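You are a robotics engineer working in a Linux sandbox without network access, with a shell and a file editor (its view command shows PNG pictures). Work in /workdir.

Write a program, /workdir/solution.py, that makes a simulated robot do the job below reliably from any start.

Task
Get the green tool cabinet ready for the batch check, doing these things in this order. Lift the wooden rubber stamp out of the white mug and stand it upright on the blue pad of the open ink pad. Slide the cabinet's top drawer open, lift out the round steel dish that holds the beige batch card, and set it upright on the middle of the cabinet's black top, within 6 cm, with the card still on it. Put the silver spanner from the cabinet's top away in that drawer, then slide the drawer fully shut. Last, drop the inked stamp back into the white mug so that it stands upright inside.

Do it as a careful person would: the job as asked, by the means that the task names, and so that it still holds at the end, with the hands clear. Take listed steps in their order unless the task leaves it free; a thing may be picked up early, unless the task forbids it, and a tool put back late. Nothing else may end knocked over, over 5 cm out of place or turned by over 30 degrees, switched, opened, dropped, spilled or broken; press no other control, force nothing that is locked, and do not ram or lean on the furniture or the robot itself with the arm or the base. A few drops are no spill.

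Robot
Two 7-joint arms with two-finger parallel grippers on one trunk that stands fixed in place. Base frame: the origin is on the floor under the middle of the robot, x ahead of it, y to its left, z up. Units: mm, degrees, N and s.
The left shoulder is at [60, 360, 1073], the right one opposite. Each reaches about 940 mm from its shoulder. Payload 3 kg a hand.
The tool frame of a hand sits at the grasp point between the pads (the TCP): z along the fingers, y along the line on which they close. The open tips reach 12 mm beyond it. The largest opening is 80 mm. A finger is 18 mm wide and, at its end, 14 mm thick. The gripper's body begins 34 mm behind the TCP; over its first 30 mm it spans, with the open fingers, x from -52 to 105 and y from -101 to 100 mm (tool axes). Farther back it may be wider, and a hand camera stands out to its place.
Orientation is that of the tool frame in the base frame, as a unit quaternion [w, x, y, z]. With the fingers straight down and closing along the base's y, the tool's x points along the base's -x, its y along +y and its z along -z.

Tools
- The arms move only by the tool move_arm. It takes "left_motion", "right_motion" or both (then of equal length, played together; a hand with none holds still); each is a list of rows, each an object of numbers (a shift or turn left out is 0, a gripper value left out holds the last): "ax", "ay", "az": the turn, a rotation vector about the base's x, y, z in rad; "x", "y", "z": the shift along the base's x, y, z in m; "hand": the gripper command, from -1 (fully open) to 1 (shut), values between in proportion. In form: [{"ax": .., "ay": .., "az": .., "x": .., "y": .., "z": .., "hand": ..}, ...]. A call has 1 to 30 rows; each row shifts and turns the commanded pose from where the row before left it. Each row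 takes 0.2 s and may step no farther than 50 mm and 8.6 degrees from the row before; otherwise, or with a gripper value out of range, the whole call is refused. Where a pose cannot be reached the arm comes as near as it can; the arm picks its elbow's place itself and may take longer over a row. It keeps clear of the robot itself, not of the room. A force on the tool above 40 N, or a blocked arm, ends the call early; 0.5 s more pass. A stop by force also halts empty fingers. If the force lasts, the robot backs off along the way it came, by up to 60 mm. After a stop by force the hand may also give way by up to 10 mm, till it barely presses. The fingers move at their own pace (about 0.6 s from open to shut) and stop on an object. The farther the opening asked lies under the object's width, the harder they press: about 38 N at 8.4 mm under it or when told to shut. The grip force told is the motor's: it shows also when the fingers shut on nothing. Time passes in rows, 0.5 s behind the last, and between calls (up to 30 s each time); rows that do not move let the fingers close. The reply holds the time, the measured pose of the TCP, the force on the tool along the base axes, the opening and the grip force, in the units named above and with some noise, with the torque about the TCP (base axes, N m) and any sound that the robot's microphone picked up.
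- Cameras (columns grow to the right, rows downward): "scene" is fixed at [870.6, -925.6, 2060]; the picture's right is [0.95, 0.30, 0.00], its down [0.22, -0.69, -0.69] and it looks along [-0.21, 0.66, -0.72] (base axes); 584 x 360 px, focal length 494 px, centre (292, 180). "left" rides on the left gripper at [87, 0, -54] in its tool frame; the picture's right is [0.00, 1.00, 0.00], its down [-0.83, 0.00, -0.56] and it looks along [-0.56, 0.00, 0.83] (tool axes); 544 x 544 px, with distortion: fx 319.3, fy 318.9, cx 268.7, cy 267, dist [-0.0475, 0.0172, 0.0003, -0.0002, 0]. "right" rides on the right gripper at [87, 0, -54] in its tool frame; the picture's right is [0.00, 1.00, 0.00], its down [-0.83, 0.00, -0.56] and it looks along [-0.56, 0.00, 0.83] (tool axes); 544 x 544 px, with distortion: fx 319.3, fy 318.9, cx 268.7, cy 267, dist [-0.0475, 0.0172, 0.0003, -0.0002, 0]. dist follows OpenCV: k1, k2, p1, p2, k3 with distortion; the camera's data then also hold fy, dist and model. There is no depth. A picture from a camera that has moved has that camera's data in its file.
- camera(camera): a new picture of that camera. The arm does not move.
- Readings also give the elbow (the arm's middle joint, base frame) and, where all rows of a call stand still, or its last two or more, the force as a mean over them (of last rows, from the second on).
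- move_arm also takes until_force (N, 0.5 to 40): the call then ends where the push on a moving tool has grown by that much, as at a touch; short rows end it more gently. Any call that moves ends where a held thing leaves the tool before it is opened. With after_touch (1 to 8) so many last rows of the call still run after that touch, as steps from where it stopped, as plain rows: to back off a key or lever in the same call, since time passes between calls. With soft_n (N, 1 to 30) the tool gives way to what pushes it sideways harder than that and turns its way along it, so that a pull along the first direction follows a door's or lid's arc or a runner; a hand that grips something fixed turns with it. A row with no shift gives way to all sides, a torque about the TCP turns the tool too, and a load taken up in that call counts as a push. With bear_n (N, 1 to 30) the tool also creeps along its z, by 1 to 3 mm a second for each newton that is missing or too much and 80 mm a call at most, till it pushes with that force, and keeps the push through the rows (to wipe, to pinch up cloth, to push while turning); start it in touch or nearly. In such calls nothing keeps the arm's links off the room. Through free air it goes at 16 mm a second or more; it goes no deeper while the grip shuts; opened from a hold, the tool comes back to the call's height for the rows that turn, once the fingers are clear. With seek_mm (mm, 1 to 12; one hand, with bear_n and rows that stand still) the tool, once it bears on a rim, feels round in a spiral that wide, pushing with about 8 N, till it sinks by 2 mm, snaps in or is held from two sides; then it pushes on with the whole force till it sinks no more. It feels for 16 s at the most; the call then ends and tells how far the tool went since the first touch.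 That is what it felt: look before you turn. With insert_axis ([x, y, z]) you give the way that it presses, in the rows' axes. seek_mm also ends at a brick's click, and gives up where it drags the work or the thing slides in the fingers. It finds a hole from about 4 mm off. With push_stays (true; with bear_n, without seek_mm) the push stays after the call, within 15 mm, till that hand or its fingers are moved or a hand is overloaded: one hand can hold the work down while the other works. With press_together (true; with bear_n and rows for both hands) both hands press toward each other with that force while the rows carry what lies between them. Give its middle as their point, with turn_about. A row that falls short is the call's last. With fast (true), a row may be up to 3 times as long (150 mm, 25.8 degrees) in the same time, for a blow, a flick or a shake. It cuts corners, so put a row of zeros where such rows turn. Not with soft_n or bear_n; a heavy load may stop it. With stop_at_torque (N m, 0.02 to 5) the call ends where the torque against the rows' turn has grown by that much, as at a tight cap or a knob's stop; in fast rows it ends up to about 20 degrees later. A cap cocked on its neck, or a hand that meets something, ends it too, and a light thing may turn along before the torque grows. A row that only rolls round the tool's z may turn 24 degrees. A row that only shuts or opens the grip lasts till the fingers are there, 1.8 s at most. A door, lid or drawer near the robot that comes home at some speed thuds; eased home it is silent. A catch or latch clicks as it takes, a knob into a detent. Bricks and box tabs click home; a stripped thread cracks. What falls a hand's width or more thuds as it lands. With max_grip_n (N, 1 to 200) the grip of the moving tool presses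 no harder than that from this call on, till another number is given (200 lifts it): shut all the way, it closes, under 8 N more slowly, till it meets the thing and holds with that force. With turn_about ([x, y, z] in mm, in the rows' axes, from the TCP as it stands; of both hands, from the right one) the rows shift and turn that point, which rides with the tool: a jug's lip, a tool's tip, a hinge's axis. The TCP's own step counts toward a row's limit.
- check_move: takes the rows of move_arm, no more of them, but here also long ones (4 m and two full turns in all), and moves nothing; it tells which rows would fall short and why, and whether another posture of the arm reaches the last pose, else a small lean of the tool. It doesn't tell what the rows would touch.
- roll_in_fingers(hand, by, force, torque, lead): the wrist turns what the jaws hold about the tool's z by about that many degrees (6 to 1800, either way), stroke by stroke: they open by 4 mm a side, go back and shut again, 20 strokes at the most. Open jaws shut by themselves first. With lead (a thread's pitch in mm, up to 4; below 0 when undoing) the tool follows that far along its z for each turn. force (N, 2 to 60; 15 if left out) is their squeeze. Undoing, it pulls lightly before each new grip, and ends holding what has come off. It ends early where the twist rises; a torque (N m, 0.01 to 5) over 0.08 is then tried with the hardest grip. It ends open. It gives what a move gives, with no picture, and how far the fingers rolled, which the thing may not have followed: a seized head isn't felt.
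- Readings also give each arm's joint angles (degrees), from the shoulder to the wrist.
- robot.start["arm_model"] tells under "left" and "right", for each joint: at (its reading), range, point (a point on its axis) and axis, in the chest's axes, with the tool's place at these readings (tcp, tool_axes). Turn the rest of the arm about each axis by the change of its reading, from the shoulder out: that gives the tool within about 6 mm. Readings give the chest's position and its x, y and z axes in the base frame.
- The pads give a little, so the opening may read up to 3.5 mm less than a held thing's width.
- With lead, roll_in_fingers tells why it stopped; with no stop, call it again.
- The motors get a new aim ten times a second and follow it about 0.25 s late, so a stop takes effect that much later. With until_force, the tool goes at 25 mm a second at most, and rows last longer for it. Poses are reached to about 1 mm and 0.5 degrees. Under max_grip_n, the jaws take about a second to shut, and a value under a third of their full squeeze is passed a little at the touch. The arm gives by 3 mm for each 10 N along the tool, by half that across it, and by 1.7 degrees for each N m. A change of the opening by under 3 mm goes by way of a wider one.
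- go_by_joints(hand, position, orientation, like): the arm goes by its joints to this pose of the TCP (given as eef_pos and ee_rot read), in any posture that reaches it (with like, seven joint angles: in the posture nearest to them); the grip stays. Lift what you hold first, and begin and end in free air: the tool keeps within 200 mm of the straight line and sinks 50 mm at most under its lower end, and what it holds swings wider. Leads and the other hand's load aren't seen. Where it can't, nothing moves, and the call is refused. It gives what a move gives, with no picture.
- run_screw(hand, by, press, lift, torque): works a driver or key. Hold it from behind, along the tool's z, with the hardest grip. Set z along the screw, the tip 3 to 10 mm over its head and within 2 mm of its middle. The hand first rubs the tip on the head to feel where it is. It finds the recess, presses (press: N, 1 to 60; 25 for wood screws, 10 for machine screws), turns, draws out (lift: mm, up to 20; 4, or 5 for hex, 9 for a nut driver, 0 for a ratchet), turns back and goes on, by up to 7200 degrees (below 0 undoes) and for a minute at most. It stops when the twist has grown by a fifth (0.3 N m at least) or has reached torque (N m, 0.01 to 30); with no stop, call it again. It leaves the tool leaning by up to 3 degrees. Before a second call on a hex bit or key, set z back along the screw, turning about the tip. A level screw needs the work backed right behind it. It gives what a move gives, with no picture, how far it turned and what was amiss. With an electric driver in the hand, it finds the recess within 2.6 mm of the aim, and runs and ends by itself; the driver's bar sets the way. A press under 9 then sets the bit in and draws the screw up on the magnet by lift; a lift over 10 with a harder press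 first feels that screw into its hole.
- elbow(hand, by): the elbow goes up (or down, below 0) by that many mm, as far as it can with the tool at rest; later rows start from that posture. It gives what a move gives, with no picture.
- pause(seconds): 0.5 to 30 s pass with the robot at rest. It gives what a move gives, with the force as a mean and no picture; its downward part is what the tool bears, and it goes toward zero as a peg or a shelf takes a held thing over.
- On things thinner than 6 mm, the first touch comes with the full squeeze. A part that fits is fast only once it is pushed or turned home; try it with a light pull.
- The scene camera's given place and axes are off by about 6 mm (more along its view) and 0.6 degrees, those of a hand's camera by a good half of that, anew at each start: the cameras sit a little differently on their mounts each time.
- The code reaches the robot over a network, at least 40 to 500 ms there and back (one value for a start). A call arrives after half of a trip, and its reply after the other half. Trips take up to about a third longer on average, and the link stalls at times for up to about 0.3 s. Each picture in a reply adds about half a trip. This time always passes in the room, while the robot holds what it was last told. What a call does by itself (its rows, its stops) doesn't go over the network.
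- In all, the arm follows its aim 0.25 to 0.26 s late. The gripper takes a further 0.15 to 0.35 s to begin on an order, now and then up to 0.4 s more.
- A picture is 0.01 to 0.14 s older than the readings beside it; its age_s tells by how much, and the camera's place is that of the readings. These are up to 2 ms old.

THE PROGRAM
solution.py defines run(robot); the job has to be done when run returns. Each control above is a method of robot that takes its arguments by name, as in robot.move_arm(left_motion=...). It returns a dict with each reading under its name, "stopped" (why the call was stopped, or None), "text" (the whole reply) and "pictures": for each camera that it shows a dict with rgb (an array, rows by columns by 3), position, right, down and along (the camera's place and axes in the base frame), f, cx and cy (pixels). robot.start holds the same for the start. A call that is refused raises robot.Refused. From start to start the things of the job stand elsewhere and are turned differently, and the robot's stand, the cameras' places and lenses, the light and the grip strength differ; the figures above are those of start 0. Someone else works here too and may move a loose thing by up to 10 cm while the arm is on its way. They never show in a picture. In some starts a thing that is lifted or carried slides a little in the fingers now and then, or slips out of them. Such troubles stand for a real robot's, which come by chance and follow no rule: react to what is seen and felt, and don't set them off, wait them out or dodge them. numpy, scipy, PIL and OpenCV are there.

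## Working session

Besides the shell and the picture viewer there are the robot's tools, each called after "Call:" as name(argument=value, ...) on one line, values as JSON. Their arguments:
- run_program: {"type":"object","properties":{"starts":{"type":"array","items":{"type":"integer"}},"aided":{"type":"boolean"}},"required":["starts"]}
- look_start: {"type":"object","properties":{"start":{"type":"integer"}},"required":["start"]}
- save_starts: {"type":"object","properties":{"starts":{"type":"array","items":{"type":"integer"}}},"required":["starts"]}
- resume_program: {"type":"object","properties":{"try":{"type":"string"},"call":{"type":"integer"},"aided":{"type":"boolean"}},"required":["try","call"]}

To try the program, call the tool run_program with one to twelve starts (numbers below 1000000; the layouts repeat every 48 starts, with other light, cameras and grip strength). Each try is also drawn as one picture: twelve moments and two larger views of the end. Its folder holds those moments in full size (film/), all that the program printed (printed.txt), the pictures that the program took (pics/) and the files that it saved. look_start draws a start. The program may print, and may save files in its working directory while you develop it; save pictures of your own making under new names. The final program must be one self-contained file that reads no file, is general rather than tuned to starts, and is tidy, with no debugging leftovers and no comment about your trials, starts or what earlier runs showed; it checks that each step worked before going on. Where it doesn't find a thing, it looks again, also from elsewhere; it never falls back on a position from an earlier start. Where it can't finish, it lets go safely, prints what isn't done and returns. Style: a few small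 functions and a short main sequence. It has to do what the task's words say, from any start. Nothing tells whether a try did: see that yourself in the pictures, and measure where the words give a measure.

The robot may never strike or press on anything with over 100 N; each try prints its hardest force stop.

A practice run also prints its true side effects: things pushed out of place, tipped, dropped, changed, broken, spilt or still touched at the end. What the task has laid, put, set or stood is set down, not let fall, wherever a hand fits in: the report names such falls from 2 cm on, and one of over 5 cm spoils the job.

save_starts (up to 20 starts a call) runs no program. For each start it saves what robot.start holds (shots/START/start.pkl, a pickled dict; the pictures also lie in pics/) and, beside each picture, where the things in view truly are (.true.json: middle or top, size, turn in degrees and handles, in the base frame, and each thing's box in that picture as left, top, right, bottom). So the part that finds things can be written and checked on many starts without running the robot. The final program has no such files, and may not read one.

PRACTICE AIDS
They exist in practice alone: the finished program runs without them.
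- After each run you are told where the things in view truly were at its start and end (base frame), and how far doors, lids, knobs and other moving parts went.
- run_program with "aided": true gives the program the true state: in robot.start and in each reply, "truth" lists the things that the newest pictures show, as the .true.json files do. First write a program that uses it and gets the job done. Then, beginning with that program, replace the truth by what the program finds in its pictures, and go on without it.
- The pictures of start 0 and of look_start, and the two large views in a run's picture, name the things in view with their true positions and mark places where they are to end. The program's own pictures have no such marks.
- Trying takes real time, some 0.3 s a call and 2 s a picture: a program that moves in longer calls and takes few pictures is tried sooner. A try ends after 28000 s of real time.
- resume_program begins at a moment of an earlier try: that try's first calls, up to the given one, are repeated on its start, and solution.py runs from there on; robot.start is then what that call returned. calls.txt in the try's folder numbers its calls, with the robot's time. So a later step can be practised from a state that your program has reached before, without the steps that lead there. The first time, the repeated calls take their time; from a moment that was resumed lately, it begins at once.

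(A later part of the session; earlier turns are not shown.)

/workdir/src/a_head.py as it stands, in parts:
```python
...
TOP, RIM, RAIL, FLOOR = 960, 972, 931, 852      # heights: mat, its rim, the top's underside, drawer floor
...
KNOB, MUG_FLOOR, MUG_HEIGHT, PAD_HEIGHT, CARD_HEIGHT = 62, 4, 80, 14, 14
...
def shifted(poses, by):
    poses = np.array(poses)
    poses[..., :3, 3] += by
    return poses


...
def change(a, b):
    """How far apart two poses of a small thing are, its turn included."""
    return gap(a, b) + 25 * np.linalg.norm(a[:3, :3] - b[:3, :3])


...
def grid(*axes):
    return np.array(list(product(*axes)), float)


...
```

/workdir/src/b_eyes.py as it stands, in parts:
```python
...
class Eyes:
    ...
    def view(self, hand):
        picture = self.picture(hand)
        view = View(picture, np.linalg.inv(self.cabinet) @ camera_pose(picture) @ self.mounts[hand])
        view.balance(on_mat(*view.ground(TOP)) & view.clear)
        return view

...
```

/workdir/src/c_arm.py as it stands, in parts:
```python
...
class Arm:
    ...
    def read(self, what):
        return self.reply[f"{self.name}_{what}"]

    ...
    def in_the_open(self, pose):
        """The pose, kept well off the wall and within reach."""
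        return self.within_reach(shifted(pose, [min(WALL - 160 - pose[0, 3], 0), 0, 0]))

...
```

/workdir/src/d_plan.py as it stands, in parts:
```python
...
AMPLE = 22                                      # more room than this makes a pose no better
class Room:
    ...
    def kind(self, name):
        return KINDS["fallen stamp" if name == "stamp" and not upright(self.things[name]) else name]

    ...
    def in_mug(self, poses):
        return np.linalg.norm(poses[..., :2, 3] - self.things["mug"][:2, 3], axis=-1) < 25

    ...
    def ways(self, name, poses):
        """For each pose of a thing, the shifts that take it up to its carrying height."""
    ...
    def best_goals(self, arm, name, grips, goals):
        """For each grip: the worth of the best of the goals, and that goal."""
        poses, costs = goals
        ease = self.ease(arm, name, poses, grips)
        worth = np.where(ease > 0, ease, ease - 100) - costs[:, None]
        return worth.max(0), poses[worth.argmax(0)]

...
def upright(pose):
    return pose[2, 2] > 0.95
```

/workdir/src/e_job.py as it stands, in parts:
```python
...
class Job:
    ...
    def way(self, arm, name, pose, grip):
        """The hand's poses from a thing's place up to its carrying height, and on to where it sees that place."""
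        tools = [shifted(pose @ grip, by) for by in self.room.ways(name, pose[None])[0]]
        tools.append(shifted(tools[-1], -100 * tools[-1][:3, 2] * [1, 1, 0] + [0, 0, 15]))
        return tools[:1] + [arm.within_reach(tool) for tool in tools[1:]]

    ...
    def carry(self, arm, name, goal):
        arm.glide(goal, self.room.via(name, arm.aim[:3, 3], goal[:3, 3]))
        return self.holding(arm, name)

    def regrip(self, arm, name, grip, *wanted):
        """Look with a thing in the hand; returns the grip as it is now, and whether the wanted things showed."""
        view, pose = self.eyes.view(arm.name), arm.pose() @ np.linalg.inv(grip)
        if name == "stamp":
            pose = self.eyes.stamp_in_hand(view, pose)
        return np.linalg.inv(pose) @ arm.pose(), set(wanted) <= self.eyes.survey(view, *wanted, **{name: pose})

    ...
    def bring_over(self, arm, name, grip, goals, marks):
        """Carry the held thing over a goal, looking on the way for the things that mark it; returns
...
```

```bash
cd /workdir && cat src/d_plan.py
```

```text
# ------------------------------------------------------------------------------------- planning

class Kind:
    """How a thing is handled: its grips with their costs, its outline, and the fingers' settings."""

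    def __init__(self, grips, outline, opening, width, sag, carry, hub=0):
        self.grips = np.array([grip for grip, _ in grips])
        self.costs = np.array([cost for _, cost in grips], float)
        self.outline, self.opening, self.width = outline, opening, width
        self.sag = sag                                  # how far it may hang lower than thought
        self.carry, self.hub = carry, hub               # the height at which a point on its axis is carried


def tip_depth(lean):
    """How far the lowest corner of a leaning finger lies under the grasp point."""
    return 11 * np.cos(np.radians(lean)) + 9 * np.sin(np.radians(lean))


STAMP_OUTLINE = np.vstack([grid([-31, 0, 31], [-16, 16], [3, 19]), ring(16, KNOB, 4), [[0, 0, 78]]])
KINDS = {
    "stamp": Kind([(at(z=KNOB) @ hand_down(azimuth, lean) @ at(-min(lean / 5, 6), 0, -6.5, roll), 0.25 * lean)
                   for azimuth, lean, roll in grid(range(0, 360, 15), range(0, 57, 8), (0, 180))],
                  STAMP_OUTLINE, opening=38, width=(24, 33), sag=14, carry=1116, hub=KNOB),
    "fallen stamp": Kind([(at(z=KNOB - 1) @ hand_down(azimuth + side, lean) @ at(0, 0, -5, roll + skew), (abs(side) + abs(skew)) / 4)
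                          for azimuth, side, lean, roll, skew
                          in grid(range(0, 360, 90), (0, -13, 13), range(45, 136, 15), (0, 180), (0, -27, 27))],
                         STAMP_OUTLINE, opening=39, width=(24, 34), sag=14, carry=1116, hub=KNOB),
    "dish": Kind([(at(yaw=angle) @ at(y=48, z=17) @ turn("x", -16) @ at(z=tip_depth(lean))
                   @ hand_down(azimuth, lean, roll), 0.2 * lean)
                  for angle, azimuth, lean, roll in grid(range(0, 360, 15), (0, 180), (0, 15, 30, 42), (0, 180))
                  if lean or not azimuth],
                 np.vstack([ring(55, 35), ring(45, 3), grid([-64, 0, 64], [-38, 38], [CARD_HEIGHT])]),
                 opening=24, width=(0.5, 8), sag=26, carry=1070),
    "spanner": Kind([(at(x=along, z=2 + tip_depth(lean)) @ hand_down(azimuth, lean, roll), 0.2 * abs(along) + 0.4 * lean)
                     for along, azimuth, lean, roll in grid(range(-48, 49, 12), (0, 180), (0, 12, 25), (0, 180))
                     if lean or not azimuth],
                    grid(np.linspace(-87, 87, 7), [-13, 13], [4]), opening=26, width=(6, 16), sag=22, carry=1070)}
# What the things take up: upright cylinders by the middle of their top and their radius; for the stamp, balls.
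BULK = {"mug": [(0, 0, 80, 44), (62, 0, 72, 14)], "dish": [(0, 0, 35, 56), (0, 0, 15, 74)],
        "stamp": [(x, 0, 10, 16) for x in (-18, 0, 18)] + [(0, 0, 30, 8), (0, 0, 45, 11), (0, 0, KNOB, 16)],
        "pad": [(x, y, 2, 42) for x in (-22, 22) for y in (0, 72)],
        "spanner": [(x, 0, 7, 8.5) for x in range(-54, 55, 12)] + [(-76, 0, 9, 12), (73, 0, 9, 16)]}
POKES = np.array([at(z=2 + tip_depth(lean)) @ hand_down(azimuth, lean, roll)
                  for azimuth, lean, roll in grid(range(0, 360, 30), (0, 45), (0, 180)) if lean or not roll])
AMPLE = 22                                      # more room than this makes a pose no better


class Room:
    """What is known of the cabinet: where the things are and how far the drawer is out."""

    def __init__(self):
        self.things, self.drawer = {}, 0.0

    def kind(self, name):
        return KINDS["fallen stamp" if name == "stamp" and not upright(self.things[name]) else name]

    def rest(self, name):
        """The way in which a thing rests now."""
        return min((rest @ turn("z", flip) for rest in LOOKS[name].rests for flip in (0, 180)),
                   key=lambda rest: np.linalg.norm(rest[2, :3] - self.things[name][2, :3]))

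    def in_mug(self, poses):
        return np.linalg.norm(poses[..., :2, 3] - self.things["mug"][:2, 3], axis=-1) < 25

    def surfaces(self):
        return [box(FACE, -FACE, -340, 340, RAIL, TOP), box(LIP - self.drawer, -FACE, -313, 313, 0, FLOOR),
                box(WALL, 2000, -3000, 3000, 0, 3000)]

    def edges(self):
        """The mat's rim and the drawer's walls."""
        solids = [box(LIP - self.drawer, INSIDE_FRONT - self.drawer, -313, 313, 800, PULL_TOP)]
        for s in (-1, 1):
            solids += [box(*sorted([s * MAT[0], -s * FACE]), -340, 340, RAIL, RIM),
                       box(FACE, -FACE, *sorted([s * MAT[1], s * 340]), RAIL, RIM),
                       box(INSIDE_FRONT - self.drawer, 0, *sorted([s * INSIDE_SIDE, s * 320]), 800, PULL_TOP)]
        return solids

    def bulk(self, but=()):
        """The things, as upright cylinders."""
        tops = [(placed(pose, [point])[0] + [0, 0, radius * (name == "stamp")], radius)
                for name, pose in self.things.items() if name not in but for *point, radius in BULK[name]]
        return [cylinder(top, radius, (FLOOR if top[2] < RAIL else TOP) - 20, top[2]) for top, radius in tops]

    def obstacles(self, but=()):
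        return self.edges() + self.bulk(but)

    def slide(self, to):
        """Note that the drawer, with what lies in it, has moved."""
        for name, pose in self.things.items():
            if pose[2, 3] < RAIL:
                self.things[name] = shifted(pose, [self.drawer - to, 0, 0])
        self.drawer = to

    def ways(self, name, poses):
        """For each pose of a thing, the shifts that take it up to its carrying height."""
        kind, ways = self.kind(name), np.zeros((len(poses), 4, 3))
        under = placed(poses, kind.outline)[..., 0].max(-1) - FACE + 10
        ways[:, 2:, 0] = -np.where(poses[:, 2, 3] < RAIL, under.clip(0), 0)[:, None]
        ways[:, 1:3, 2] = 24
        ways[:, 2, 2] += 62 * (self.in_mug(poses) & (name == "stamp"))
        ways[:, 3, 2] = kind.carry - poses[:, 2, 3] - kind.hub * poses[:, 2, 2]
        return ways

    def ease(self, arm, name, poses, grips):
        """The least room (to the arm's limits and to the obstacles) with the thing at each of the
        poses in each of the grips, on the whole way up from there."""
        ways = self.ways(name, poses)
        ways = np.concatenate([ways, ways[:, 2:].mean(1, keepdims=True)], 1)
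        tools = shifted(np.repeat((poses[:, None] @ grips)[:, :, None], 5, 2), ways[:, None])
        inside = np.broadcast_to(self.in_mug(poses)[:, None] & (name == "stamp"), tools.shape[:2])
        lean = np.degrees(np.arccos(-tools[:, :, 0, 2, 2].clip(-1, 1)))
        ease = np.minimum(arm.slack(tools[:, :, :3]).min(-1), np.where(inside, 26 - 0.45 * lean, 2 * (70 - lean))).clip(None, AMPLE)
        tools, good = tools[ease > 0], ease > 0
        body = clearance(arm.body(tools), self.obstacles([name]) + self.surfaces()).min(-1)
        tips = placed(tools[:, :3], fingers(self.kind(name).opening))
        room = np.where(inside[good], AMPLE, clearance(tips, self.obstacles([name])).min(-1))
        ease[good] = np.minimum.reduce([ease[good], body, 2 * room + 3, 12 * clearance(tips[:, 0], self.surfaces()) + 8])
        return ease

    def roomy(self, arms, name):
        return any(self.ease(arm, name, self.things[name][None], self.kind(name).grips).max() > 9 for arm in arms)

    def best_goals(self, arm, name, grips, goals):
        """For each grip: the worth of the best of the goals, and that goal."""
        poses, costs = goals
        ease = self.ease(arm, name, poses, grips)
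        worth = np.where(ease > 0, ease, ease - 100) - costs[:, None]
        return worth.max(0), poses[worth.argmax(0)]

    def plan(self, arms, name, goals, missed):
        """The worth, arm and grip of the best way to take a thing to one of the goals; grips near
        poses of the hand that have missed it are worth less."""
        kind, plans = self.kind(name), []
        costs = kind.costs + [sum(20 * (change(self.things[name] @ grip, miss) < 20) for miss in missed) for grip in kind.grips]
        for arm in arms:
            take = self.ease(arm, name, self.things[name][None], kind.grips)[0]
            good = np.flatnonzero(take > 0)
            if len(good):
                put = self.best_goals(arm, name, kind.grips[good], goals)[0]
                worth = np.minimum(take[good], put) + 0.2 * (take[good] + put) - costs[good]
                plans.append((worth.max(), arm, kind.grips[good[worth.argmax()]]))
        return max(plans, key=lambda plan: plan[0], default=(-np.inf, None, None))

    def free(self, name, poses, costs, margin):
        """Those of the poses at which the thing touches nothing; a tight place costs more."""
        room = clearance(placed(poses, KINDS[name].outline), self.obstacles([name]))
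        if room.max() <= 3:
            raise Failed(f"there is no room for the {name}")
        return poses[room > 3], (costs + (margin - room).clip(0))[room > 3]

    def anywhere(self, arms, name, rests):
        """Roomy places on the top, handy for both arms, with the thing resting in one of the given ways."""
        spots = grid(range(-150, 151, 30), range(-240, 241, 30), [TOP + 5])
        room = clearance(spots[:, None], self.obstacles([name]))
        reach = np.sort([np.linalg.norm(spots - arm.shoulder, axis=1) for arm in arms], 0)
        order = np.argsort(0.7 * reach[1] + 0.3 * reach[0] - 2 * room.clip(None, 100) + 1000 * (room < 45))
        chosen = []
        for spot in spots[order]:
            if len(chosen) < 6 and all(np.linalg.norm(spot - other) > 50 for other in chosen):
                chosen.append(spot)
        poses = np.array([at(x, y, TOP, yaw) @ rest for x, y, _ in chosen for yaw in range(0, 360, 30) for rest in rests])
        return self.free(name, poses, np.zeros(len(poses)), 20)

    def standing(self, arms):
        """Places for standing the stamp up; from a slight tilt it settles by itself."""
        tilts = [at()] + [at(z=10) @ turn("y", angle) for angle in (-18, 18)] + [at(z=2) @ turn("x", angle) for angle in (-9, 9)]
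        poses, costs = self.anywhere(arms, "stamp", tilts)
        return poses, costs + 3 * (poses[:, 2, 2] < 0.999)

    def on_pad(self):
        shifts = grid((-11, 0, 11), (-6, 0, 6), (-8, 0, 8, 172, 180, 188))
        off = abs(shifts[:, 0]) * 0.5 + abs(shifts[:, 1]) + abs((shifts[:, 2] + 90) % 180 - 90) * 0.7
        return np.array([self.things["pad"] @ at(x, y, 0, yaw) for x, y, yaw in shifts])[off < 12], off[off < 12]

    def stamp_on_pad(self):
        stamp = np.linalg.inv(self.things["pad"]) @ self.things["stamp"]
        return upright(stamp) and (abs(placed(stamp, STAMP_OUTLINE)[:, :2]) < [52, 33]).all()

    def into_mug(self):
        return np.array([self.things["mug"] @ at(z=MUG_FLOOR, yaw=yaw) for yaw in range(0, 360, 15)]), np.zeros(24)

    def on_middle(self):
        spots = np.vstack([[[0, 0, 0]], ring(20, count=6), ring(40, count=8)])
        poses = np.array([at(x, y, TOP, yaw) for x, y, _ in spots for yaw in range(0, 360, 20)])
        return self.free("dish", poses, 0.25 * np.hypot(poses[:, 0, 3], poses[:, 1, 3]), 15)

    def into_drawer(self):
        middle = (INSIDE_FRONT - self.drawer + FACE) / 2
        spots = grid((-45, 0), (-160, -80, 0, 80, 160), (0, 15, 40), range(0, 360, 30))
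        poses = np.array([at(middle + x, y, FLOOR + z, yaw) for x, y, z, yaw in spots])
        clear = placed(poses, KINDS["spanner"].outline)[..., 0].max(1) < FACE - 10
        return self.free("spanner", poses[clear], abs(spots[clear, :3]) @ [0.05, 0.01, 0.7], 12)

    def hooks(self):
        """Ways to draw the dish out from under the top with shut fingers: their first poses, costs, and the stroke."""
        x, y, z = self.things["dish"][:3, 3]
        starts = np.array([at(x - 34, y, FLOOR + tip + tip_depth(lean)) @ hand_down(0, lean, roll)
                           for tip, lean, roll in grid((19, 25), (0, 15, 30, 45), (0, 180))])
        return [(starts, 0, np.array([-stroke, 0, 0])) for stroke in (80, 60, 45, 30) if z < RAIL and x - stroke > FACE - 95]

    def nudges(self, arms, name):
        """Likewise for pushing the spanner or the fallen stamp; those that leave it handiest come first."""
        pose, kind, others, nudges = self.things[name], self.kind(name), self.obstacles([name]), []
        points, surface = np.array(BULK[name])[:, :3], FLOOR if pose[2, 3] < RAIL else TOP
        for way, aside in grid(range(0, 360, 30), (0, -0.6, 0.6)):
            frame = at(*placed(pose, points).mean(0)[:2], surface, yaw_of(pose) + way)
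            x, y, _ = placed(np.linalg.inv(frame) @ pose, points).T
            after = frame @ at(55 - 50 * abs(aside), yaw=-45 * aside) @ np.linalg.inv(frame) @ pose
            line = aside * (abs(y).max() + 14)
            if clearance(placed(after, points), others) < 14 or (abs(aside) and abs(line) < 20):
                continue
            starts = np.array([frame @ at(x[abs(y - line).argsort()[:2]].min() - back, line) @ POKES for back in range(6, 56, 2)])
            tips = placed(starts, fingers(0))
            room = np.minimum.reduce([clearance(tips, self.obstacles())]
                                     + [clearance(tips + on * frame[:3, 0], others) for on in (15, 30, 45)])
            back = (room.clip(None, 4) - 0.1 * np.arange(len(room))[:, None]).argmax(0), np.arange(len(POKES))
            ease = max(self.ease(arm, name, after[None], kind.grips).max() for arm in arms)
            if room[back].max() > -1:
                costs = 4 * (4 - room[back]).clip(0) + 100 * (room[back] < -1) + back[0] / 2
                worth = min(ease, 15) - 4 * abs(aside) - 8 * (way % 90 > 0) - costs.min() / 3
                nudges.append((worth, starts[back], costs, 62 * frame[:3, 0]))
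        return [nudge[1:] for nudge in sorted(nudges, key=lambda nudge: -nudge[0])]

    def halfway(self, arms, name, goals):
        """Free places on the top from which one of the arms can take the thing on to the goals."""
        kind, (poses, costs) = self.kind(name), self.anywhere(arms, name, [self.rest(name)])
        onward = np.full(len(poses), -200.0)
        for arm in arms:
            take = self.ease(arm, name, poses, kind.grips)
            good = take.max(0) > 0
            if good.any():
                put = self.best_goals(arm, name, kind.grips[good], goals)[0]
                worth = np.minimum(np.where(take > 0, take, take - 100)[:, good], put) - kind.costs[good]
                onward = np.maximum(onward, worth.max(1))
        return poses, costs + (AMPLE - 5 - onward).clip(0)

    def via(self, name, start, end):
        """A point by which to carry a thing, so that it passes neither over other things nor near an edge."""
        vias = np.vstack([[(start + end) / 2], grid(range(-300, 121, 30), range(-270, 271, 45), [end[2]])])
        times = np.linspace(0, 1, 8)[:, None, None]
        points = np.concatenate([start + times * (vias - start), vias + times * (end - vias)]) * [1, 1, 0] + [0, 0, TOP + 5]
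        room = np.minimum.reduce([clearance(points[:, :, None], self.bulk([name])) + 30, MAT[1] - abs(points[..., 1]),
                                  points[..., 0] + MAT[0] + self.drawer])
        lengths = np.linalg.norm([vias - start, end - vias], axis=2)
        return vias[(lengths * (1 + (90 - room).clip(0).reshape(2, 8, -1).mean(1) / 12)).sum(0).argmin()]


def upright(pose):
    return pose[2, 2] > 0.95
```

```bash
cd /workdir && cat src/e_job.py
```

```text
# ---------------------------------------------------------------------------------------- doing

class Job:
    """The robot's two arms at work on the cabinet."""

    def __init__(self, robot):
        self.robot, self.room = robot, Room()
        self.eyes = Eyes(robot, self.room)
        self.arms = [Arm(robot, name, self.eyes.cabinet) for name in ("left", "right")]

    def make_way_for(self, arm):
        for other in self.arms:
            if other is not arm:
                other.park()

    def stand_clear(self):
        """Set down whatever is still in a hand, and take both hands away."""
        for arm in self.arms:
            if arm.holds() > 0.5:
                arm.ease_to(raised(arm.aim, FLOOR), 3)
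                arm.grip(40)
            arm.park()

    def lookouts(self, target):
        """Send one hand after another to one place after another from which it sees a point."""
        for azimuth, arm in product((0, 55, -55), sorted(self.arms, key=lambda arm: np.linalg.norm(arm.shoulder - target))):
            self.make_way_for(arm)
            if arm.fly(arm.lookout(target, azimuth)):
                yield arm

    def locate_cabinet(self):
        if not any(self.eyes.align(arm.name) for arm in self.lookouts(np.array([-30, 0, TOP]))):
            raise Failed("I can't make out the cabinet")
        for arm in self.arms:
            arm.refer_to(self.eyes.cabinet)

    def look(self, arm, *wanted):
        """Whether a hand's camera sees all the wanted things from where it is."""
        return set(wanted) <= self.eyes.survey(self.eyes.view(arm.name), *wanted)

    def find(self, *names, near=(-30, 0, TOP)):
        """Look afresh for the things: first near a point, then all over the top and the open drawer."""
        missing, drawer = set(names), [(FACE - self.room.drawer / 2, y, FLOOR) for y in (-150, 150)]
        for target in [near, (0, -200, TOP), (0, 200, TOP)] + (drawer if self.room.drawer > 50 else []):
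            for arm in islice(self.lookouts(np.array(target, float)), 3):
                missing -= self.eyes.survey(self.eyes.view(arm.name), *missing)
                if not missing:
                    return
        raise Failed("I can't find the " + " and the ".join(missing))

    def way(self, arm, name, pose, grip):
        """The hand's poses from a thing's place up to its carrying height, and on to where it sees that place."""
        tools = [shifted(pose @ grip, by) for by in self.room.ways(name, pose[None])[0]]
        tools.append(shifted(tools[-1], -100 * tools[-1][:3, 2] * [1, 1, 0] + [0, 0, 15]))
        return tools[:1] + [arm.within_reach(tool) for tool in tools[1:]]

    def holding(self, arm, name):
        low, high = self.room.kind(name).width
        return low < arm.holds() < high

    def pick(self, arm, name, grip, missed):
        """Take a thing up; False if it wasn't where expected or didn't come along."""
        kind, things, expected = self.room.kind(name), self.room.things, self.room.things[name]
        view = self.way(arm, name, expected, grip)[-1]
        self.make_way_for(arm)
        arm.grip(kind.opening)
        if arm.fly(raised(view, HIGH)) and arm.move(view) and self.look(arm, name):
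            if change(things[name], expected) > 16:
                return False
            *way, view = self.way(arm, name, things[name], grip)
            if arm.move(*way[:0:-1], step=25) and arm.straddle(way[0], kind.opening) and arm.grip(0) and self.holding(arm, name):
                arm.move(*way[1:], step=20)
                if self.holding(arm, name):
                    return True
            else:
                missed.append(way[0])
            self.let_go(arm, name)
        else:
            missed.append(expected @ grip)
        self.find(name, near=expected[:3, 3])
        return False

    def let_go(self, arm, name):
        arm.grip(self.room.kind(name).opening)
        arm.move(arm.within_reach(raised(arm.aim, max(arm.aim[2, 3], 1100))), step=25)

    def carry(self, arm, name, goal):
        arm.glide(goal, self.room.via(name, arm.aim[:3, 3], goal[:3, 3]))
        return self.holding(arm, name)

    def regrip(self, arm, name, grip, *wanted):
        """Look with a thing in the hand; returns the grip as it is now, and whether the wanted things showed."""
        view, pose = self.eyes.view(arm.name), arm.pose() @ np.linalg.inv(grip)
        if name == "stamp":
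            pose = self.eyes.stamp_in_hand(view, pose)
        return np.linalg.inv(pose) @ arm.pose(), set(wanted) <= self.eyes.survey(view, *wanted, **{name: pose})

    def aim_at(self, arm, name, grip, goals):
        """The way down to the best of the goals for a grip."""
        return self.way(arm, name, self.room.best_goals(arm, name, grip[None], goals())[1][0], grip)

    def bring_over(self, arm, name, grip, goals, marks):
        """Carry the held thing over a goal, looking on the way for the things that mark it; returns
        the way down and the grip, or None if the thing is lost or the marks don't show."""
        grip, _ = self.regrip(arm, name, grip)
        view = self.aim_at(arm, name, grip, goals)[-1]
        aside = 100 * view[:3, 1] * np.sign((arm.aim - view)[:3, 3] @ view[:3, 1] + 1e-6)
        for by in (aside, -aside, [0, 0, 130]) if marks else ():
            if not self.carry(arm, name, arm.in_the_open(shifted(view, by))):
                return None
            grip, seen = self.regrip(arm, name, grip, *marks)
            if seen:
                break
        else:
            if marks:
                return None
        for _ in range(3):
            above = self.aim_at(arm, name, grip, goals)[-2]
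            if not self.carry(arm, name, above):
                return None
            grip, _ = self.regrip(arm, name, grip)
            way = self.aim_at(arm, name, grip, goals)
            if change(way[-2], above) < 20:
                break
        return way, grip

    def set_down(self, arm, name, way, grip):
        """Lower the held thing till it touches; unless it has met something too early, let go and look at it."""
        *way, above, view = way
        if arm.move(above, raised(above, min(above[2, 3], way[0][2, 3] + 110)), step=25):
            early = arm.ease_to(shifted(way[0], [0, 0, -12]), 3) - 12
            log("early", early)
            if early < self.room.kind(name).sag and self.holding(arm, name):
                pose = arm.pose() @ np.linalg.inv(grip)
                self.let_go(arm, name)
                self.room.things[name] = pose
                if not (arm.move(view) and self.look(arm, name)):
                    self.find(name, near=pose[:3, 3])
                return True
        if self.holding(arm, name):
            arm.move(above, step=20)
        return False

    def put(self, arm, name, grip, goals, marks):
        """Set the held thing down at the best of the goals, or else on a free place; False if it fell."""
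        def spare():
            return self.room.anywhere(self.arms, name, [self.room.rest(name)])

        for aims, signs in [(goals, marks)] * 3 + [(spare, ())] * 2:
            over = self.bring_over(arm, name, grip, aims, signs)
            if over and self.set_down(arm, name, *over):
                return True
            if not self.holding(arm, name):
                break
        else:
            arm.ease_to(raised(arm.aim, FLOOR), 3)
        self.let_go(arm, name)
        self.find(name, *marks, near=(*arm.aim[:2, 3], TOP))
        return False

    def loosen(self, name):
        """Slide a thing that the fingers can't get round to where they can; False if there is no way."""
        room = self.room
        if room.roomy(self.arms, name) or room.kind(name) is KINDS["stamp"]:
            return False
        for nudge in room.hooks() if name == "dish" else room.nudges(self.arms, name):
            if self.shove(*nudge, room.obstacles([name])):
                self.find(name, near=room.things[name][:3, 3])
                return True
        return False

    def bring(self, name, goals, done, *marks):
        """Set a thing down at one of the goals, even if it has fallen there; if need be, first stand it up,
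        slide it clear or set it down halfway."""
        room, missed, nudges, laid, halfway = self.room, [], 0, True, False
        for _ in range(20):
            if laid and done():
                return
            aims, signs = (goals, marks) if upright(room.things[name]) else (lambda: room.standing(self.arms), ())
            worth, arm, grip = room.plan(self.arms, name, aims(), missed)
            log("plan", name, round(worth, 1), arm and arm.name, upright(room.things[name]))
            if worth < 10 and nudges < 5 and self.loosen(name):
                nudges += 1
                continue
            stops = room.halfway(self.arms, name, aims()) if arm and worth < (-50 if halfway and laid else 8) else None
            detour = stops and room.plan(self.arms, name, stops, missed)
            halfway = bool(detour) and detour[0] > worth + 6
            if halfway:
                log("plan relay", name, round(detour[0], 1), detour[1] and detour[1].name)
                (worth, arm, grip), aims, signs = detour, lambda: stops, ()
            if worth < -70:
                break
            laid = self.pick(arm, name, grip, missed) and self.put(arm, name, grip, aims, signs)
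        if not done():
            raise Failed(f"I can't get the {name} to its place")

    def shove(self, starts, costs, by, solids):
        """Set the shut fingers down at the easiest of the poses and slide them; returns how far they went."""
        tools, plans = np.array([shifted(starts, t * by) for t in (0, 0.5, 1)]), []
        for arm, other in (self.arms, self.arms[::-1]):
            free = np.minimum(clearance(arm.body(tools), solids + self.room.surfaces() + [cylinder(other.shoulder, 170, 0, 1500)]),
                              clearance(placed(tools, HAND), [cylinder(arm.shoulder, 130, 0, 1500)]))
            ease = np.minimum(arm.slack(tools), 3 * free).min(0).clip(None, 60)
            plans += [(room - cost, arm, start) for room, cost, start in np.broadcast(ease, costs, range(len(starts)))
                      if room > 0 and cost < 100]
        way, length = unit(by), np.linalg.norm(by)
        for worth, arm, index in sorted(plans, key=lambda plan: -plan[0])[:4]:
            start = starts[index]
            log("shove", worth, arm.name, start[:3, 3], start[:3, 2], by)
            self.make_way_for(arm)
            if not arm.fly(raised(start, HIGH)):
                continue
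            arm.grip(0)
            if arm.move(shifted(start, [0, 0, 30]), step=25) and arm.ease_to(start, 4) < 6:
                _ = (arm.move(shifted(start, min(24, length / 2) * way), step=3)
                     and arm.move(shifted(start, max(length - 25, length / 2) * way), step=12)
                     and arm.move(shifted(start, by), step=2, until_force=12))
                went = (arm.pose() - start)[:3, 3] @ way
                arm.move(shifted(arm.aim, -8 * way), shifted(arm.aim, -8 * way + [0, 0, 130]), step=25)
                return went
            arm.move(shifted(start, [0, 0, 130]))
        return 0

    def widest(self):
        """How far the drawer can come out before it meets the foot of an arm."""
        widest = TRAVEL
        for x, y, _ in (arm.shoulder for arm in self.arms):
            aside = max(abs(y) - 313, 0)
            if aside < 85:
                widest = min(widest, LIP - x - np.sqrt(85 ** 2 - aside ** 2))
        return widest

    def pull_ways(self, out):
        """Arms and poses for drawing the shut drawer out: level fingers that pinch the pull."""
        def strain(choice):
            arm, y, azimuth = choice
            wrists = [[LIP - x - 207, y - 3.5 * azimuth, PULL] - arm.shoulder for x in (0, out)]
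            return max(abs(np.linalg.norm(wrists, axis=1) - 480)) + 5 * abs(azimuth)

        for arm, y, azimuth in sorted(product(self.arms, range(-250, 251, 50), (0, -15, 15)), key=strain)[:30]:
            roll = 90 if arm.shoulder[1] > y else -90
            way = [at(LIP + x, y, PULL + z) @ hand_down(azimuth, lean, roll) for x, z, lean in
                   [(-45, 200, 45), (-30, 0, 90), (3, 0, 90), (3 - out, 0, 90), (-25 - out, 0, 90), (-25 - out, 200, 45)]]
            if arm.can_move(*way):
                log("pull", arm.name, y, azimuth)
                yield arm, way

    def pull_drawer(self, out):
        self.make_way_for(None)
        for arm, (above, before, start, end, behind, away) in self.pull_ways(out):
            arm.grip(50)
            if arm.move(above, before) and arm.ease_to(start, 5) < 6 and 20 < arm.grip(0) < 28:
                start = arm.pose()
                arm.move(end, step=18)
                self.room.slide(start[0, 3] - arm.pose()[0, 3])
            arm.grip(50)
            back = arm.aim[:3, 3] - end[:3, 3]
            arm.move(shifted(behind, back), shifted(away, back))
            log("drawer", self.room.drawer)
            if self.room.drawer > out - 15:
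                return
            arm.park()
        raise Failed("the drawer doesn't come out")

    def shove_drawer(self, to):
        """Slide the drawer with shut fingers: behind its front to open it, on its pull to shut it."""
        room = self.room
        way, touch, lean = (-1, INSIDE_FRONT + 9, 0) if to > room.drawer else (1, LIP - 15, 22)
        for _ in range(3):
            starts = np.array([at(touch - room.drawer - 15 * way, y, PULL + lean / 3 - 2) @ hand_down(0, lean, roll)
                               for y, roll in grid(range(-240, 241, 40), (0, 180))])
            length = abs(to - room.drawer) + (15 if to else 25)
            went = self.shove(starts, abs(starts[:, 1, 3]) / 20, np.array([way * length, 0, 0]), room.bulk())
            room.slide(room.drawer - way * max(went - 15, 0))
            log("drawer", room.drawer)
            if abs(room.drawer - to) < 8:
                return
        raise Failed("the drawer doesn't slide all the way")


def ink_stamp(job):
    room = job.room
    job.locate_cabinet()
    job.find("mug", "stamp", "pad", "spanner")
    job.bring("stamp", room.on_pad, room.stamp_on_pad, "pad")


def open_drawer(job):
    job.pull_drawer(min(AJAR, job.widest()))
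    if job.widest() > job.room.drawer + 8:
        job.shove_drawer(job.widest())


def centre_dish(job):
    job.bring("dish", job.room.on_middle, lambda: gap(job.room.things["dish"], at(z=TOP)) < 52)


def move_dish(job):
    job.find("dish", near=(FACE - job.room.drawer / 2, 0, FLOOR))
    centre_dish(job)


def stow_spanner(job):
    job.bring("spanner", job.room.into_drawer, lambda: job.room.things["spanner"][2, 3] < RAIL)


def shut_drawer(job):
    job.shove_drawer(0)
    del job.room.things["spanner"]


def return_stamp(job):
    for _ in range(2):
        job.find("mug", "stamp", "dish")
        centre_dish(job)
        job.bring("stamp", job.room.into_mug, lambda: job.room.in_mug(job.room.things["stamp"]), "mug")


STEPS = [("stand the stamp on the ink pad", ink_stamp), ("open the top drawer", open_drawer),
         ("set the dish on the middle of the top", move_dish), ("put the spanner in the drawer", stow_spanner),
         ("shut the drawer", shut_drawer), ("put the stamp back in the mug", return_stamp)]


def run(robot):
    job, left = Job(robot), list(STEPS)
    try:
        while left:
            left[0][1](job)
            left.pop(0)
    except (Failed, robot.Refused) as why:
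        print(f"Stopped: {why}. Not done:", "; ".join(name for name, _ in left))
    job.stand_clear()
```

```bash
cd /workdir && cat dev/build.sh dev/harness.py dev/brief.sh dev/offl.py dev/drops.py dev/odd.py; ls dev runs; ls runs/016* | head -30
```

```text
cd /workdir; cat src/a_head.py src/b_eyes.py src/c_arm.py src/d_plan.py src/e_job.py dev/harness.py $1 > solution.py; python3 -c "import solution"



# ---- development harness
import pickle, time
np.set_printoptions(precision=1, suppress=True, linewidth=200)
NOW={}
def truth_poses(truth):
    N={'rubber stamp':'stamp','enamel mug':'mug','spanner':'spanner','steel parts dish':'dish'}; out={}
    for t in truth:
        n=N.get(t['name'])
        if t['name']=='ink pad' and 'top' in t: n='pad'; p=at(*t['top'],t['yaw'])
        elif n is None: continue
        elif n=='stamp':
            c=np.array(t['centre']); p=at(*c,t['yaw'])
            if t['tilt']>3:
                z=unit(np.array(t['handles'][0])-c); x=unit(p[:3,0]-z*(z@p[:3,0])+[0,0,1e-3]); p[:3,:3]=np.c_[x,np.cross(z,x),z]
            p=p@at(z=-39)
        else:
            p=at(*t['centre'][:2],t['foot_top_z'][0]+(2 if n=='spanner' else 0),t['yaw'])
            if n=='mug': p=p@at(-15.5)
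        out[n]=(p,t.get('tilt',0))
    return out
def show(p): return '%s y%d'%(np.round(p[:3,3]).astype(int),yaw_of(p))+(' t%d'%np.degrees(np.arccos(p[2,2].clip(-1,1))) if p[2,2]<.998 else '')
def log(*a):
    if a[0] in ('   see','   held'):
        name,score,pose=('stamp',*a[1:]) if a[0]=='   held' else a[1:4]; wanted=a[0]=='   held' or a[4]; a=[a[0],name+'!'*wanted,'%.2f'%score]
        if score<.3 and not wanted: return
        if pose is not None:
            a.append(show(pose)); T=NOW.get('truth',{}).get(name)
            if T:
                t=np.linalg.inv(NOW['job'].eyes.cabinet)@T[0]; a.append('err %s'%(pose-t)[:3,3])
                if gap(pose,t)>5 and score>LOOKS[name].least or T[1]>3: a.append(('WRONG ' if gap(pose,t)>5 else '')+'true %s tilt %d'%(show(t),T[1]))
    print(*a, file=open('log.txt', 'a'))
class Spy:
    def __init__(s, robot): s._r=robot; s.start=robot.start; s.Refused=robot.Refused; s.n=0; s.keep(robot.start)
    def keep(s,r):
        if r.get('pictures'):
            pickle.dump({k:v for k,v in r.items() if k!='text'},open('shot%03d.pkl'%s.n,'wb')); NOW['truth']=truth_poses(r.get('truth',[]))
    def __getattr__(s, name):
        def call(**kw):
            try: r=getattr(s._r,name)(**kw)
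            except s.Refused as e: log('REFUSED',name,e); raise
            s.n+=1
            if name=='camera':
                j=NOW.get('job'); r['state']=j and dict(things=dict(j.room.things),drawer=j.room.drawer,cabinet=j.eyes.cabinet,mount=j.eyes.mounts[kw['camera']])
                log('#%d'%s.n,'camera',kw['camera']); s.keep(r); return r
            if name=='check_move':
                if 'short' in r['text']: log('#%d'%s.n,'check',r['text'][:130])
                return r
            h=kw.get('hand') or ('left' if 'left_motion' in kw else 'right')
            rows=kw.get(h+'_motion',[]); j=NOW.get('job'); C=np.linalg.inv(j.eyes.cabinet) if j else np.eye(4)
            ex=[l.replace('the force on the tool changed by as much as was asked; the commanded pose now lies on the row\'s line, as far along as the tool got','touch')[:200] for l in r['text'].split('\n') if not l.startswith(('left_','right_','chest','clock','truth','stops so')) and 'joints allow' not in l]
            log('#%d'%s.n,r['clock'],h[0].upper(),name[:4],len(rows),kw.get('until_force',''),(C@tool_pose(r,h))[:3,3],'F',np.round(r[h+'_wrist_force']).astype(int),'w',r[h+'_opening'],'q',np.round(r[h+'_joint angles']).astype(int),*ex)
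            return r
        return call
_move=Arm.move
def _m(self,*poses,**kw):
    r=_move(self,*poses,**kw); e=self.pose()[:3,3]-poses[-1][:3,3]
    if np.linalg.norm(e)>3.5 and 'until_force' not in kw: log('      off',e,'lean',round(np.degrees(np.arccos(-poses[-1][2,2].clip(-1,1)))))
    return r
Arm.move=_m
_init=Job.__init__
def _i(self,robot): _init(self,robot); NOW['job']=self
Job.__init__=_i
_loc=Job.locate_cabinet
def _l(self):
    rough=self.eyes.cabinet; _loc(self); log('cabinet',self.eyes.cabinet[:2,3],'%.2f'%yaw_of(self.eyes.cabinet),'rough',rough[:2,3])
Job.locate_cabinet=_l
_run=run
def run(robot):
    t=time.process_time()
    try: _run(Spy(robot))
    finally: log('cpu',time.process_time()-t)
for d in "$@"; do echo == $d; grep -E "^(plan|shove|REFUSED|Stopped|cabinet|early|drawer|cpu|pull)|WRONG|stopped|reach|left the|slid|thud|heard" $d/log.txt | grep -v "hand): touch" | grep -v "was None" | cut -c1-220; cat $d/printed.txt; done
import sys; sys.path.insert(0,'/workdir'); sys.path.insert(0,'/workdir/dev')
import numpy as np, common
import solution as S
S.log=lambda *a:None
class R: pass
def job(s):
    r=R(); r.start=common.start(s); T=common.truth(s)
    top=T['tool cabinet top']; C=S.at(*top['top'][:2],0,top['yaw']+90)
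    j=S.Job.__new__(S.Job); j.robot=r; j.room=S.Room(); j.arms=[S.Arm(r,n,C) for n in ('left','right')]
    j.room.things={n:np.linalg.inv(C)@p for n,(p,_) in S.truth_poses(T.values()).items()}
    return j
if __name__=='__main__':
  for s in range(48):
    j=job(s); room=j.room; T=room.things
    if len(T)<4: print(s,'missing',list(T)); continue
    w=j.widest(); mug=T['mug'][:3,3]
    d=min(np.hypot(*(mug-a.shoulder)[:2]) for a in j.arms)
    take=max(room.ease(a,'stamp',T['stamp'][None],S.KINDS['stamp'].grips).max() for a in j.arms)
    T['stamp']=T['pad'].copy(); put=max(room.ease(a,'stamp',T['stamp'][None],S.KINDS['stamp'].grips).max() for a in j.arms)
    mid=room.on_middle()[1]
    T['dish']=S.at(z=960); room.drawer=w
    p=room.plan(j.arms,'spanner',room.into_drawer(),[])
    lean=np.degrees(np.arccos(-p[2][2,2])) if p[1] else -1
    print(s,'widest %d mug %d take %.0f pad %.0f mid %.0f'%(w,d,take,put,mid.min()),'spanner',T['spanner'][:2,3].round(),round(S.yaw_of(T['spanner'])),'worth %.0f'%p[0],p[1] and p[1].name,'lean %.0f'%lean, p[1] and round(p[2][0,3]))

# ---- dev: let the stamp fall at awkward places and recover it
def _run(robot):
    job=Job(robot); room=job.room; job.locate_cabinet(); job.find("mug","stamp","pad","spanner")
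    rng=np.random.default_rng(int(abs(robot.start['left_eef_pos'][0])*10)+SEED)
    for what in SPOTS:
        T=room.things; a=rng.uniform(0,360)
        p={'wall':at(rng.uniform(130,160),rng.uniform(-120,120),TOP),'mug':T['mug']@at(yaw=a)@at(rng.uniform(70,90)),'mugrim':T['mug']@at(yaw=a)@at(35),
           'pad':T['pad']@at(yaw=a)@at(40),'front':at(-150,rng.uniform(-200,250),TOP),'spanner':T['spanner'],'side':at(rng.uniform(-100,50),265,TOP)}[what]
        goals=np.array([at(p[0,3],p[1,3],TOP+90,yaw) for yaw in rng.uniform(0,360,6)]),np.zeros(6)
        for _ in range(4):
            worth,arm,grip=room.plan(job.arms,'stamp',room.anywhere(job.arms,'stamp',[at()]),[])
            w2=room.plan(job.arms,'stamp',goals,[])
            if w2[0]>-20: worth,arm,grip=w2
            if job.pick(arm,'stamp',grip,[]): break
        pose=room.best_goals(arm,'stamp',grip[None],goals)[1][0]
        job.carry(arm,'stamp',arm.within_reach(pose@grip))
        if what not in ('mugrim',):
            tilt=turn('z',rng.uniform(0,360)); tilt=tilt@turn('x',28)@tilt.T; t=arm.aim.copy(); t[:3,:3]=tilt[:3,:3]@t[:3,:3]
            if arm.can_move(t) and clearance(arm.body(t),room.obstacles(['stamp'])+room.surfaces())>5: arm.move(t)
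        arm.grip(50); log('plan DROP',what,show(p))
        try:
            job.find('stamp',near=p[:3,3]); log('plan LIES',show(room.things['stamp']),'true',NOW['truth'].get('stamp') and show(np.linalg.inv(job.eyes.cabinet)@NOW['truth']['stamp'][0]))
            spots=room.anywhere(job.arms,'stamp',[at()])
            job.bring('stamp',lambda:spots,lambda:upright(room.things['stamp']) and min(gap(room.things['stamp'],q) for q in spots[0])<30)
            print(what,'recovered')
        except Failed as e: print(what,'FAILED',e); break
    job.stand_clear()
SEED=0; SPOTS=['pad','mug','wall','front','spanner','mugrim']
import sys,re,time; sys.path.insert(0,'/workdir/dev')
from sv import *
def knob(p): return S.placed(p,[[0,0,62]])[0]
rows=[]; tiles=[]
for run in sys.argv[2:]:
    n=None
    for l in open(f'/workdir/runs/{run}/log.txt'):
        m=re.match(r'#(\d+) camera',l)
        if m: n=int(m[1])
        if l.startswith('   see stamp!') and (sys.argv[1]=='all' or 'WRONG' in l):
            v,st,T=load(run,n)
            if 'stamp' not in T: continue
            e=S.Eyes.__new__(S.Eyes); e.room=S.Room(); e.room.things={k:p for k,p in st['things'].items() if k!='stamp'}; e.room.drawer=st['drawer']
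            sc=[]; S.log=lambda *a:sc.append(a[2]); keep=S.LOOKS; S.LOOKS={'stamp':keep['stamp'],**{k:keep[k] for k in keep if k!='stamp'}}
            t=time.time()
            class L(dict):
                def __iter__(s): return iter(['stamp'])
            S.LOOKS=L(keep); seen=e.survey(v,'stamp'); S.LOOKS=keep; t=time.time()-t
            tr,tilt=T['stamp']; p=e.room.things.get('stamp'); d=np.linalg.norm(v.pose[:3,3]-knob(tr))
            if p is None: print(run,n,'unseen',sc,'dist %d tilt %d'%(d,tilt)); tiles.append(tile(v,[],knob(tr),80)); continue
            err=knob(p)-knob(tr); ang=np.degrees(np.arccos((p[:3,2]@tr[:3,2]).clip(-1,1))); rows.append((d,np.linalg.norm(err),ang,sc[0],t))
            if np.linalg.norm(err)>(5 if d<280 else 10) or ang>14:
                print(run,n,'%.2f'%sc[0],'dist %d tilt %d'%(d,tilt),'knob err',err.round(),'ang %d'%ang,S.show(p)); tiles.append(tile(v,[p],knob(tr),80))
r=np.array(rows)
for m in (r[:,0]<280,r[:,0]>=280): print(m.sum(),'median',np.median(r[m],0).round(2),'90%',np.percentile(r[m],90,0).round(2))
if tiles: sheet(tiles[:16],'/tmp/m.png')
dev:
bad.py
base.py
brief.sh
build.sh
build_aided.sh
cab.py
cal.py
col.py
col2.py
common.py
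crop.py
data.py
dims.py
drops.py
ds
ds.py
ex1.py
ex2.py
ex3.py
ex4.py
ex5.py
fing.py
geo.py
hand.png
harness.py
held.py
m.py
mont.py
mont2.py
odd.py
offl.py
over.py
reach.py
rect.py
rescene.py
scene0.png
scene1.png
scene2.png
scene3.png
shots.py
show.py
srch.py
summ.py
sv.py
t2.sh
truth_eyes.py
v.png

runs:
004_start4
005_start4
006_start4
007_start0
007_start10
007_start19
007_start23
007_start40
007_start41
007_start47
007_start7
008_start23
008_start29
008_start30
008_start41
009_start4
010_start1
010_start2
010_start3
010_start5
011_start0
011_start18
011_start2
011_start20
011_start29
011_start40
012_start10
012_start18
012_start19
012_start20
012_start24
012_start25
012_start29
012_start31
012_start37
012_start7
013_start4
014_start0
014_start24
014_start25
014_start4
015_start11
015_start29
015_start37
015_start40
015_start41
016_start2
016_start41
016_start6
runs/016_start2:
calls.txt
film.png
log.txt
printed.txt
shot000.pkl
shot003.pkl
shot006.pkl
shot010.pkl
shot015.pkl
shot027.pkl
shot031.pkl
shot038.pkl
shot040.pkl
shot042.pkl
shot048.pkl
shot054.pkl
shot065.pkl
shot069.pkl
shot074.pkl
shot076.pkl
shot082.pkl
shot088.pkl
shot093.pkl
shot096.pkl
shot102.pkl
shot107.pkl
shot118.pkl
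shot123.pkl
shot128.pkl
```

```bash
cd /workdir && python3 - <<'E'
import re
def sub(f,a,b):
    s=open(f).read(); assert s.count(a)==1,(f,a,s.count(a)); open(f,'w').write(s.replace(a,b))
P='src/d_plan.py'; J='src/e_job.py'
sub(P,'''        spots = grid(range(-150, 151, 30), range(-240, 241, 30), [TOP + 5])''','''        spots = grid(range(-120, 121, 30), range(-210, 211, 30), [TOP + 5])''')
sub(P,'''- 2 * room.clip(None, 100) + 1000''','''- 2.5 * room.clip(None, 130) + 1000''')
sub(P,'''        return np.linalg.norm(poses[..., :2, 3] - self.things["mug"][:2, 3], axis=-1) < 25
''','''        off = poses[..., :3, 3] - self.things["mug"][:3, 3]
        return (np.linalg.norm(off[..., :2], axis=-1) < 25) & (off[..., 2] < MUG_HEIGHT - 15)
''')
sub(P,'''        ways[:, 3, 2] = kind.carry - poses[:, 2, 3] - kind.hub * poses[:, 2, 2]
''','''        ways[:, 3, 2] = np.maximum(kind.carry - poses[:, 2, 3] - kind.hub * poses[:, 2, 2], ways[:, 2, 2])
''')
sub(P,'''        tools, good = tools[ease > 0], ease > 0
''','''        good = ease > TIGHT
        tools = tools[good]
''')
sub(P,'''AMPLE = 22                                      # more room than this makes a pose no better
''','''TIGHT, AMPLE = -3, 22                           # the least room that may still do, and more than enough
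''')
sub(P,'''        worth = np.where(ease > 0, ease, ease - 100) - costs[:, None]
''','''        worth = ease - 30 * (ease <= 0) - 100 * (ease <= TIGHT) - costs[:, None]
''')
sub(P,'''    def into_mug(self):''','''    def stamp_in_mug(self):
        stamp = self.things["stamp"]
        return upright(stamp) and self.in_mug(stamp) and stamp[2, 3] < TOP + 20

    def into_mug(self):''')
sub(P,'''0, -6.5, roll), 0.25 * lean)
''','''0, -6.5, roll),
                    0.25 * lean + 2 * (roll and lean > 30))
''')
sub(J,'''lambda: job.room.in_mug(job.room.things["stamp"]), "mug")''','''job.room.stamp_in_mug, "mug")''')
s=open(J).read()
a=s.index('    def aim_at'); b=s.index('    def set_down')
s=s[:a]+'''    def bring_over(self, arm, name, grip, goals, marks):
        """Carry the held thing over the best goal, looking on the way for the things that mark it; returns the way
        down and the grip, or None if the thing is lost, the marks don't show or no goal can be reached."""
        lookouts, looking = [(1, 0), (-1, 0), (0, 130)], ()
        for _ in range(7):
            grip, seen = self.regrip(arm, name, grip, *looking)
            marks = () if looking and seen else marks
            worth, poses = self.room.best_goals(arm, name, grip[None], goals())
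            if worth[0] < -100 or marks and not lookouts:
                return None
            *_, above, view = way = self.way(arm, name, poses[0], grip)
            if marks:
                side, up = lookouts.pop(0)
                side *= np.sign((arm.aim - view)[:3, 3] @ view[:3, 1] + 1e-6)
                above = arm.in_the_open(shifted(view, 100 * side * view[:3, 1] + [0, 0, up]))
            elif change(above, arm.aim) < 20:
                return way, grip
            looking = marks
            if not self.carry(arm, name, above):
                return None

'''+s[b:]
open(J,'w').write(s)
E
sed -n '/def bring_over/,/def loosen/p' src/e_job.py
```

```text
    def bring_over(self, arm, name, grip, goals, marks):
        """Carry the held thing over the best goal, looking on the way for the things that mark it; returns the way
        down and the grip, or None if the thing is lost, the marks don't show or no goal can be reached."""
        lookouts, looking = [(1, 0), (-1, 0), (0, 130)], ()
        for _ in range(7):
            grip, seen = self.regrip(arm, name, grip, *looking)
            marks = () if looking and seen else marks
            worth, poses = self.room.best_goals(arm, name, grip[None], goals())
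            if worth[0] < -100 or marks and not lookouts:
                return None
            *_, above, view = way = self.way(arm, name, poses[0], grip)
            if marks:
                side, up = lookouts.pop(0)
                side *= np.sign((arm.aim - view)[:3, 3] @ view[:3, 1] + 1e-6)
                above = arm.in_the_open(shifted(view, 100 * side * view[:3, 1] + [0, 0, up]))
            elif change(above, arm.aim) < 20:
                return way, grip
            looking = marks
            if not self.carry(arm, name, above):
                return None

    def set_down(self, arm, name, way, grip):
        """Lower the held thing till it touches; unless it has met something too early, let go and look at it."""
        *way, above, view = way
        if arm.move(above, raised(above, min(above[2, 3], way[0][2, 3] + 110)), step=25):
            early = arm.ease_to(shifted(way[0], [0, 0, -12]), 3) - 12
            log("early", early)
            if early < self.room.kind(name).sag and self.holding(arm, name):
                pose = arm.pose() @ np.linalg.inv(grip)
                self.let_go(arm, name)
                self.room.things[name] = pose
                if not (arm.move(view) and self.look(arm, name)):
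                    self.find(name, near=pose[:3, 3])
                return True
        if self.holding(arm, name):
            arm.move(above, step=20)
        return False

    def put(self, arm, name, grip, goals, marks):
        """Set the held thing down at the best of the goals, or else on a free place; False if it fell."""
        def spare():
            return self.room.anywhere(self.arms, name, [self.room.rest(name)])

        for aims, signs in [(goals, marks)] * 3 + [(spare, ())] * 2:
            over = self.bring_over(arm, name, grip, aims, signs)
            if over and self.set_down(arm, name, *over):
                return True
            if not self.holding(arm, name):
                break
        else:
            arm.ease_to(raised(arm.aim, FLOOR), 3)
        self.let_go(arm, name)
        self.find(name, *marks, near=(*arm.aim[:2, 3], TOP))
        return False

    def loosen(self, name):
```

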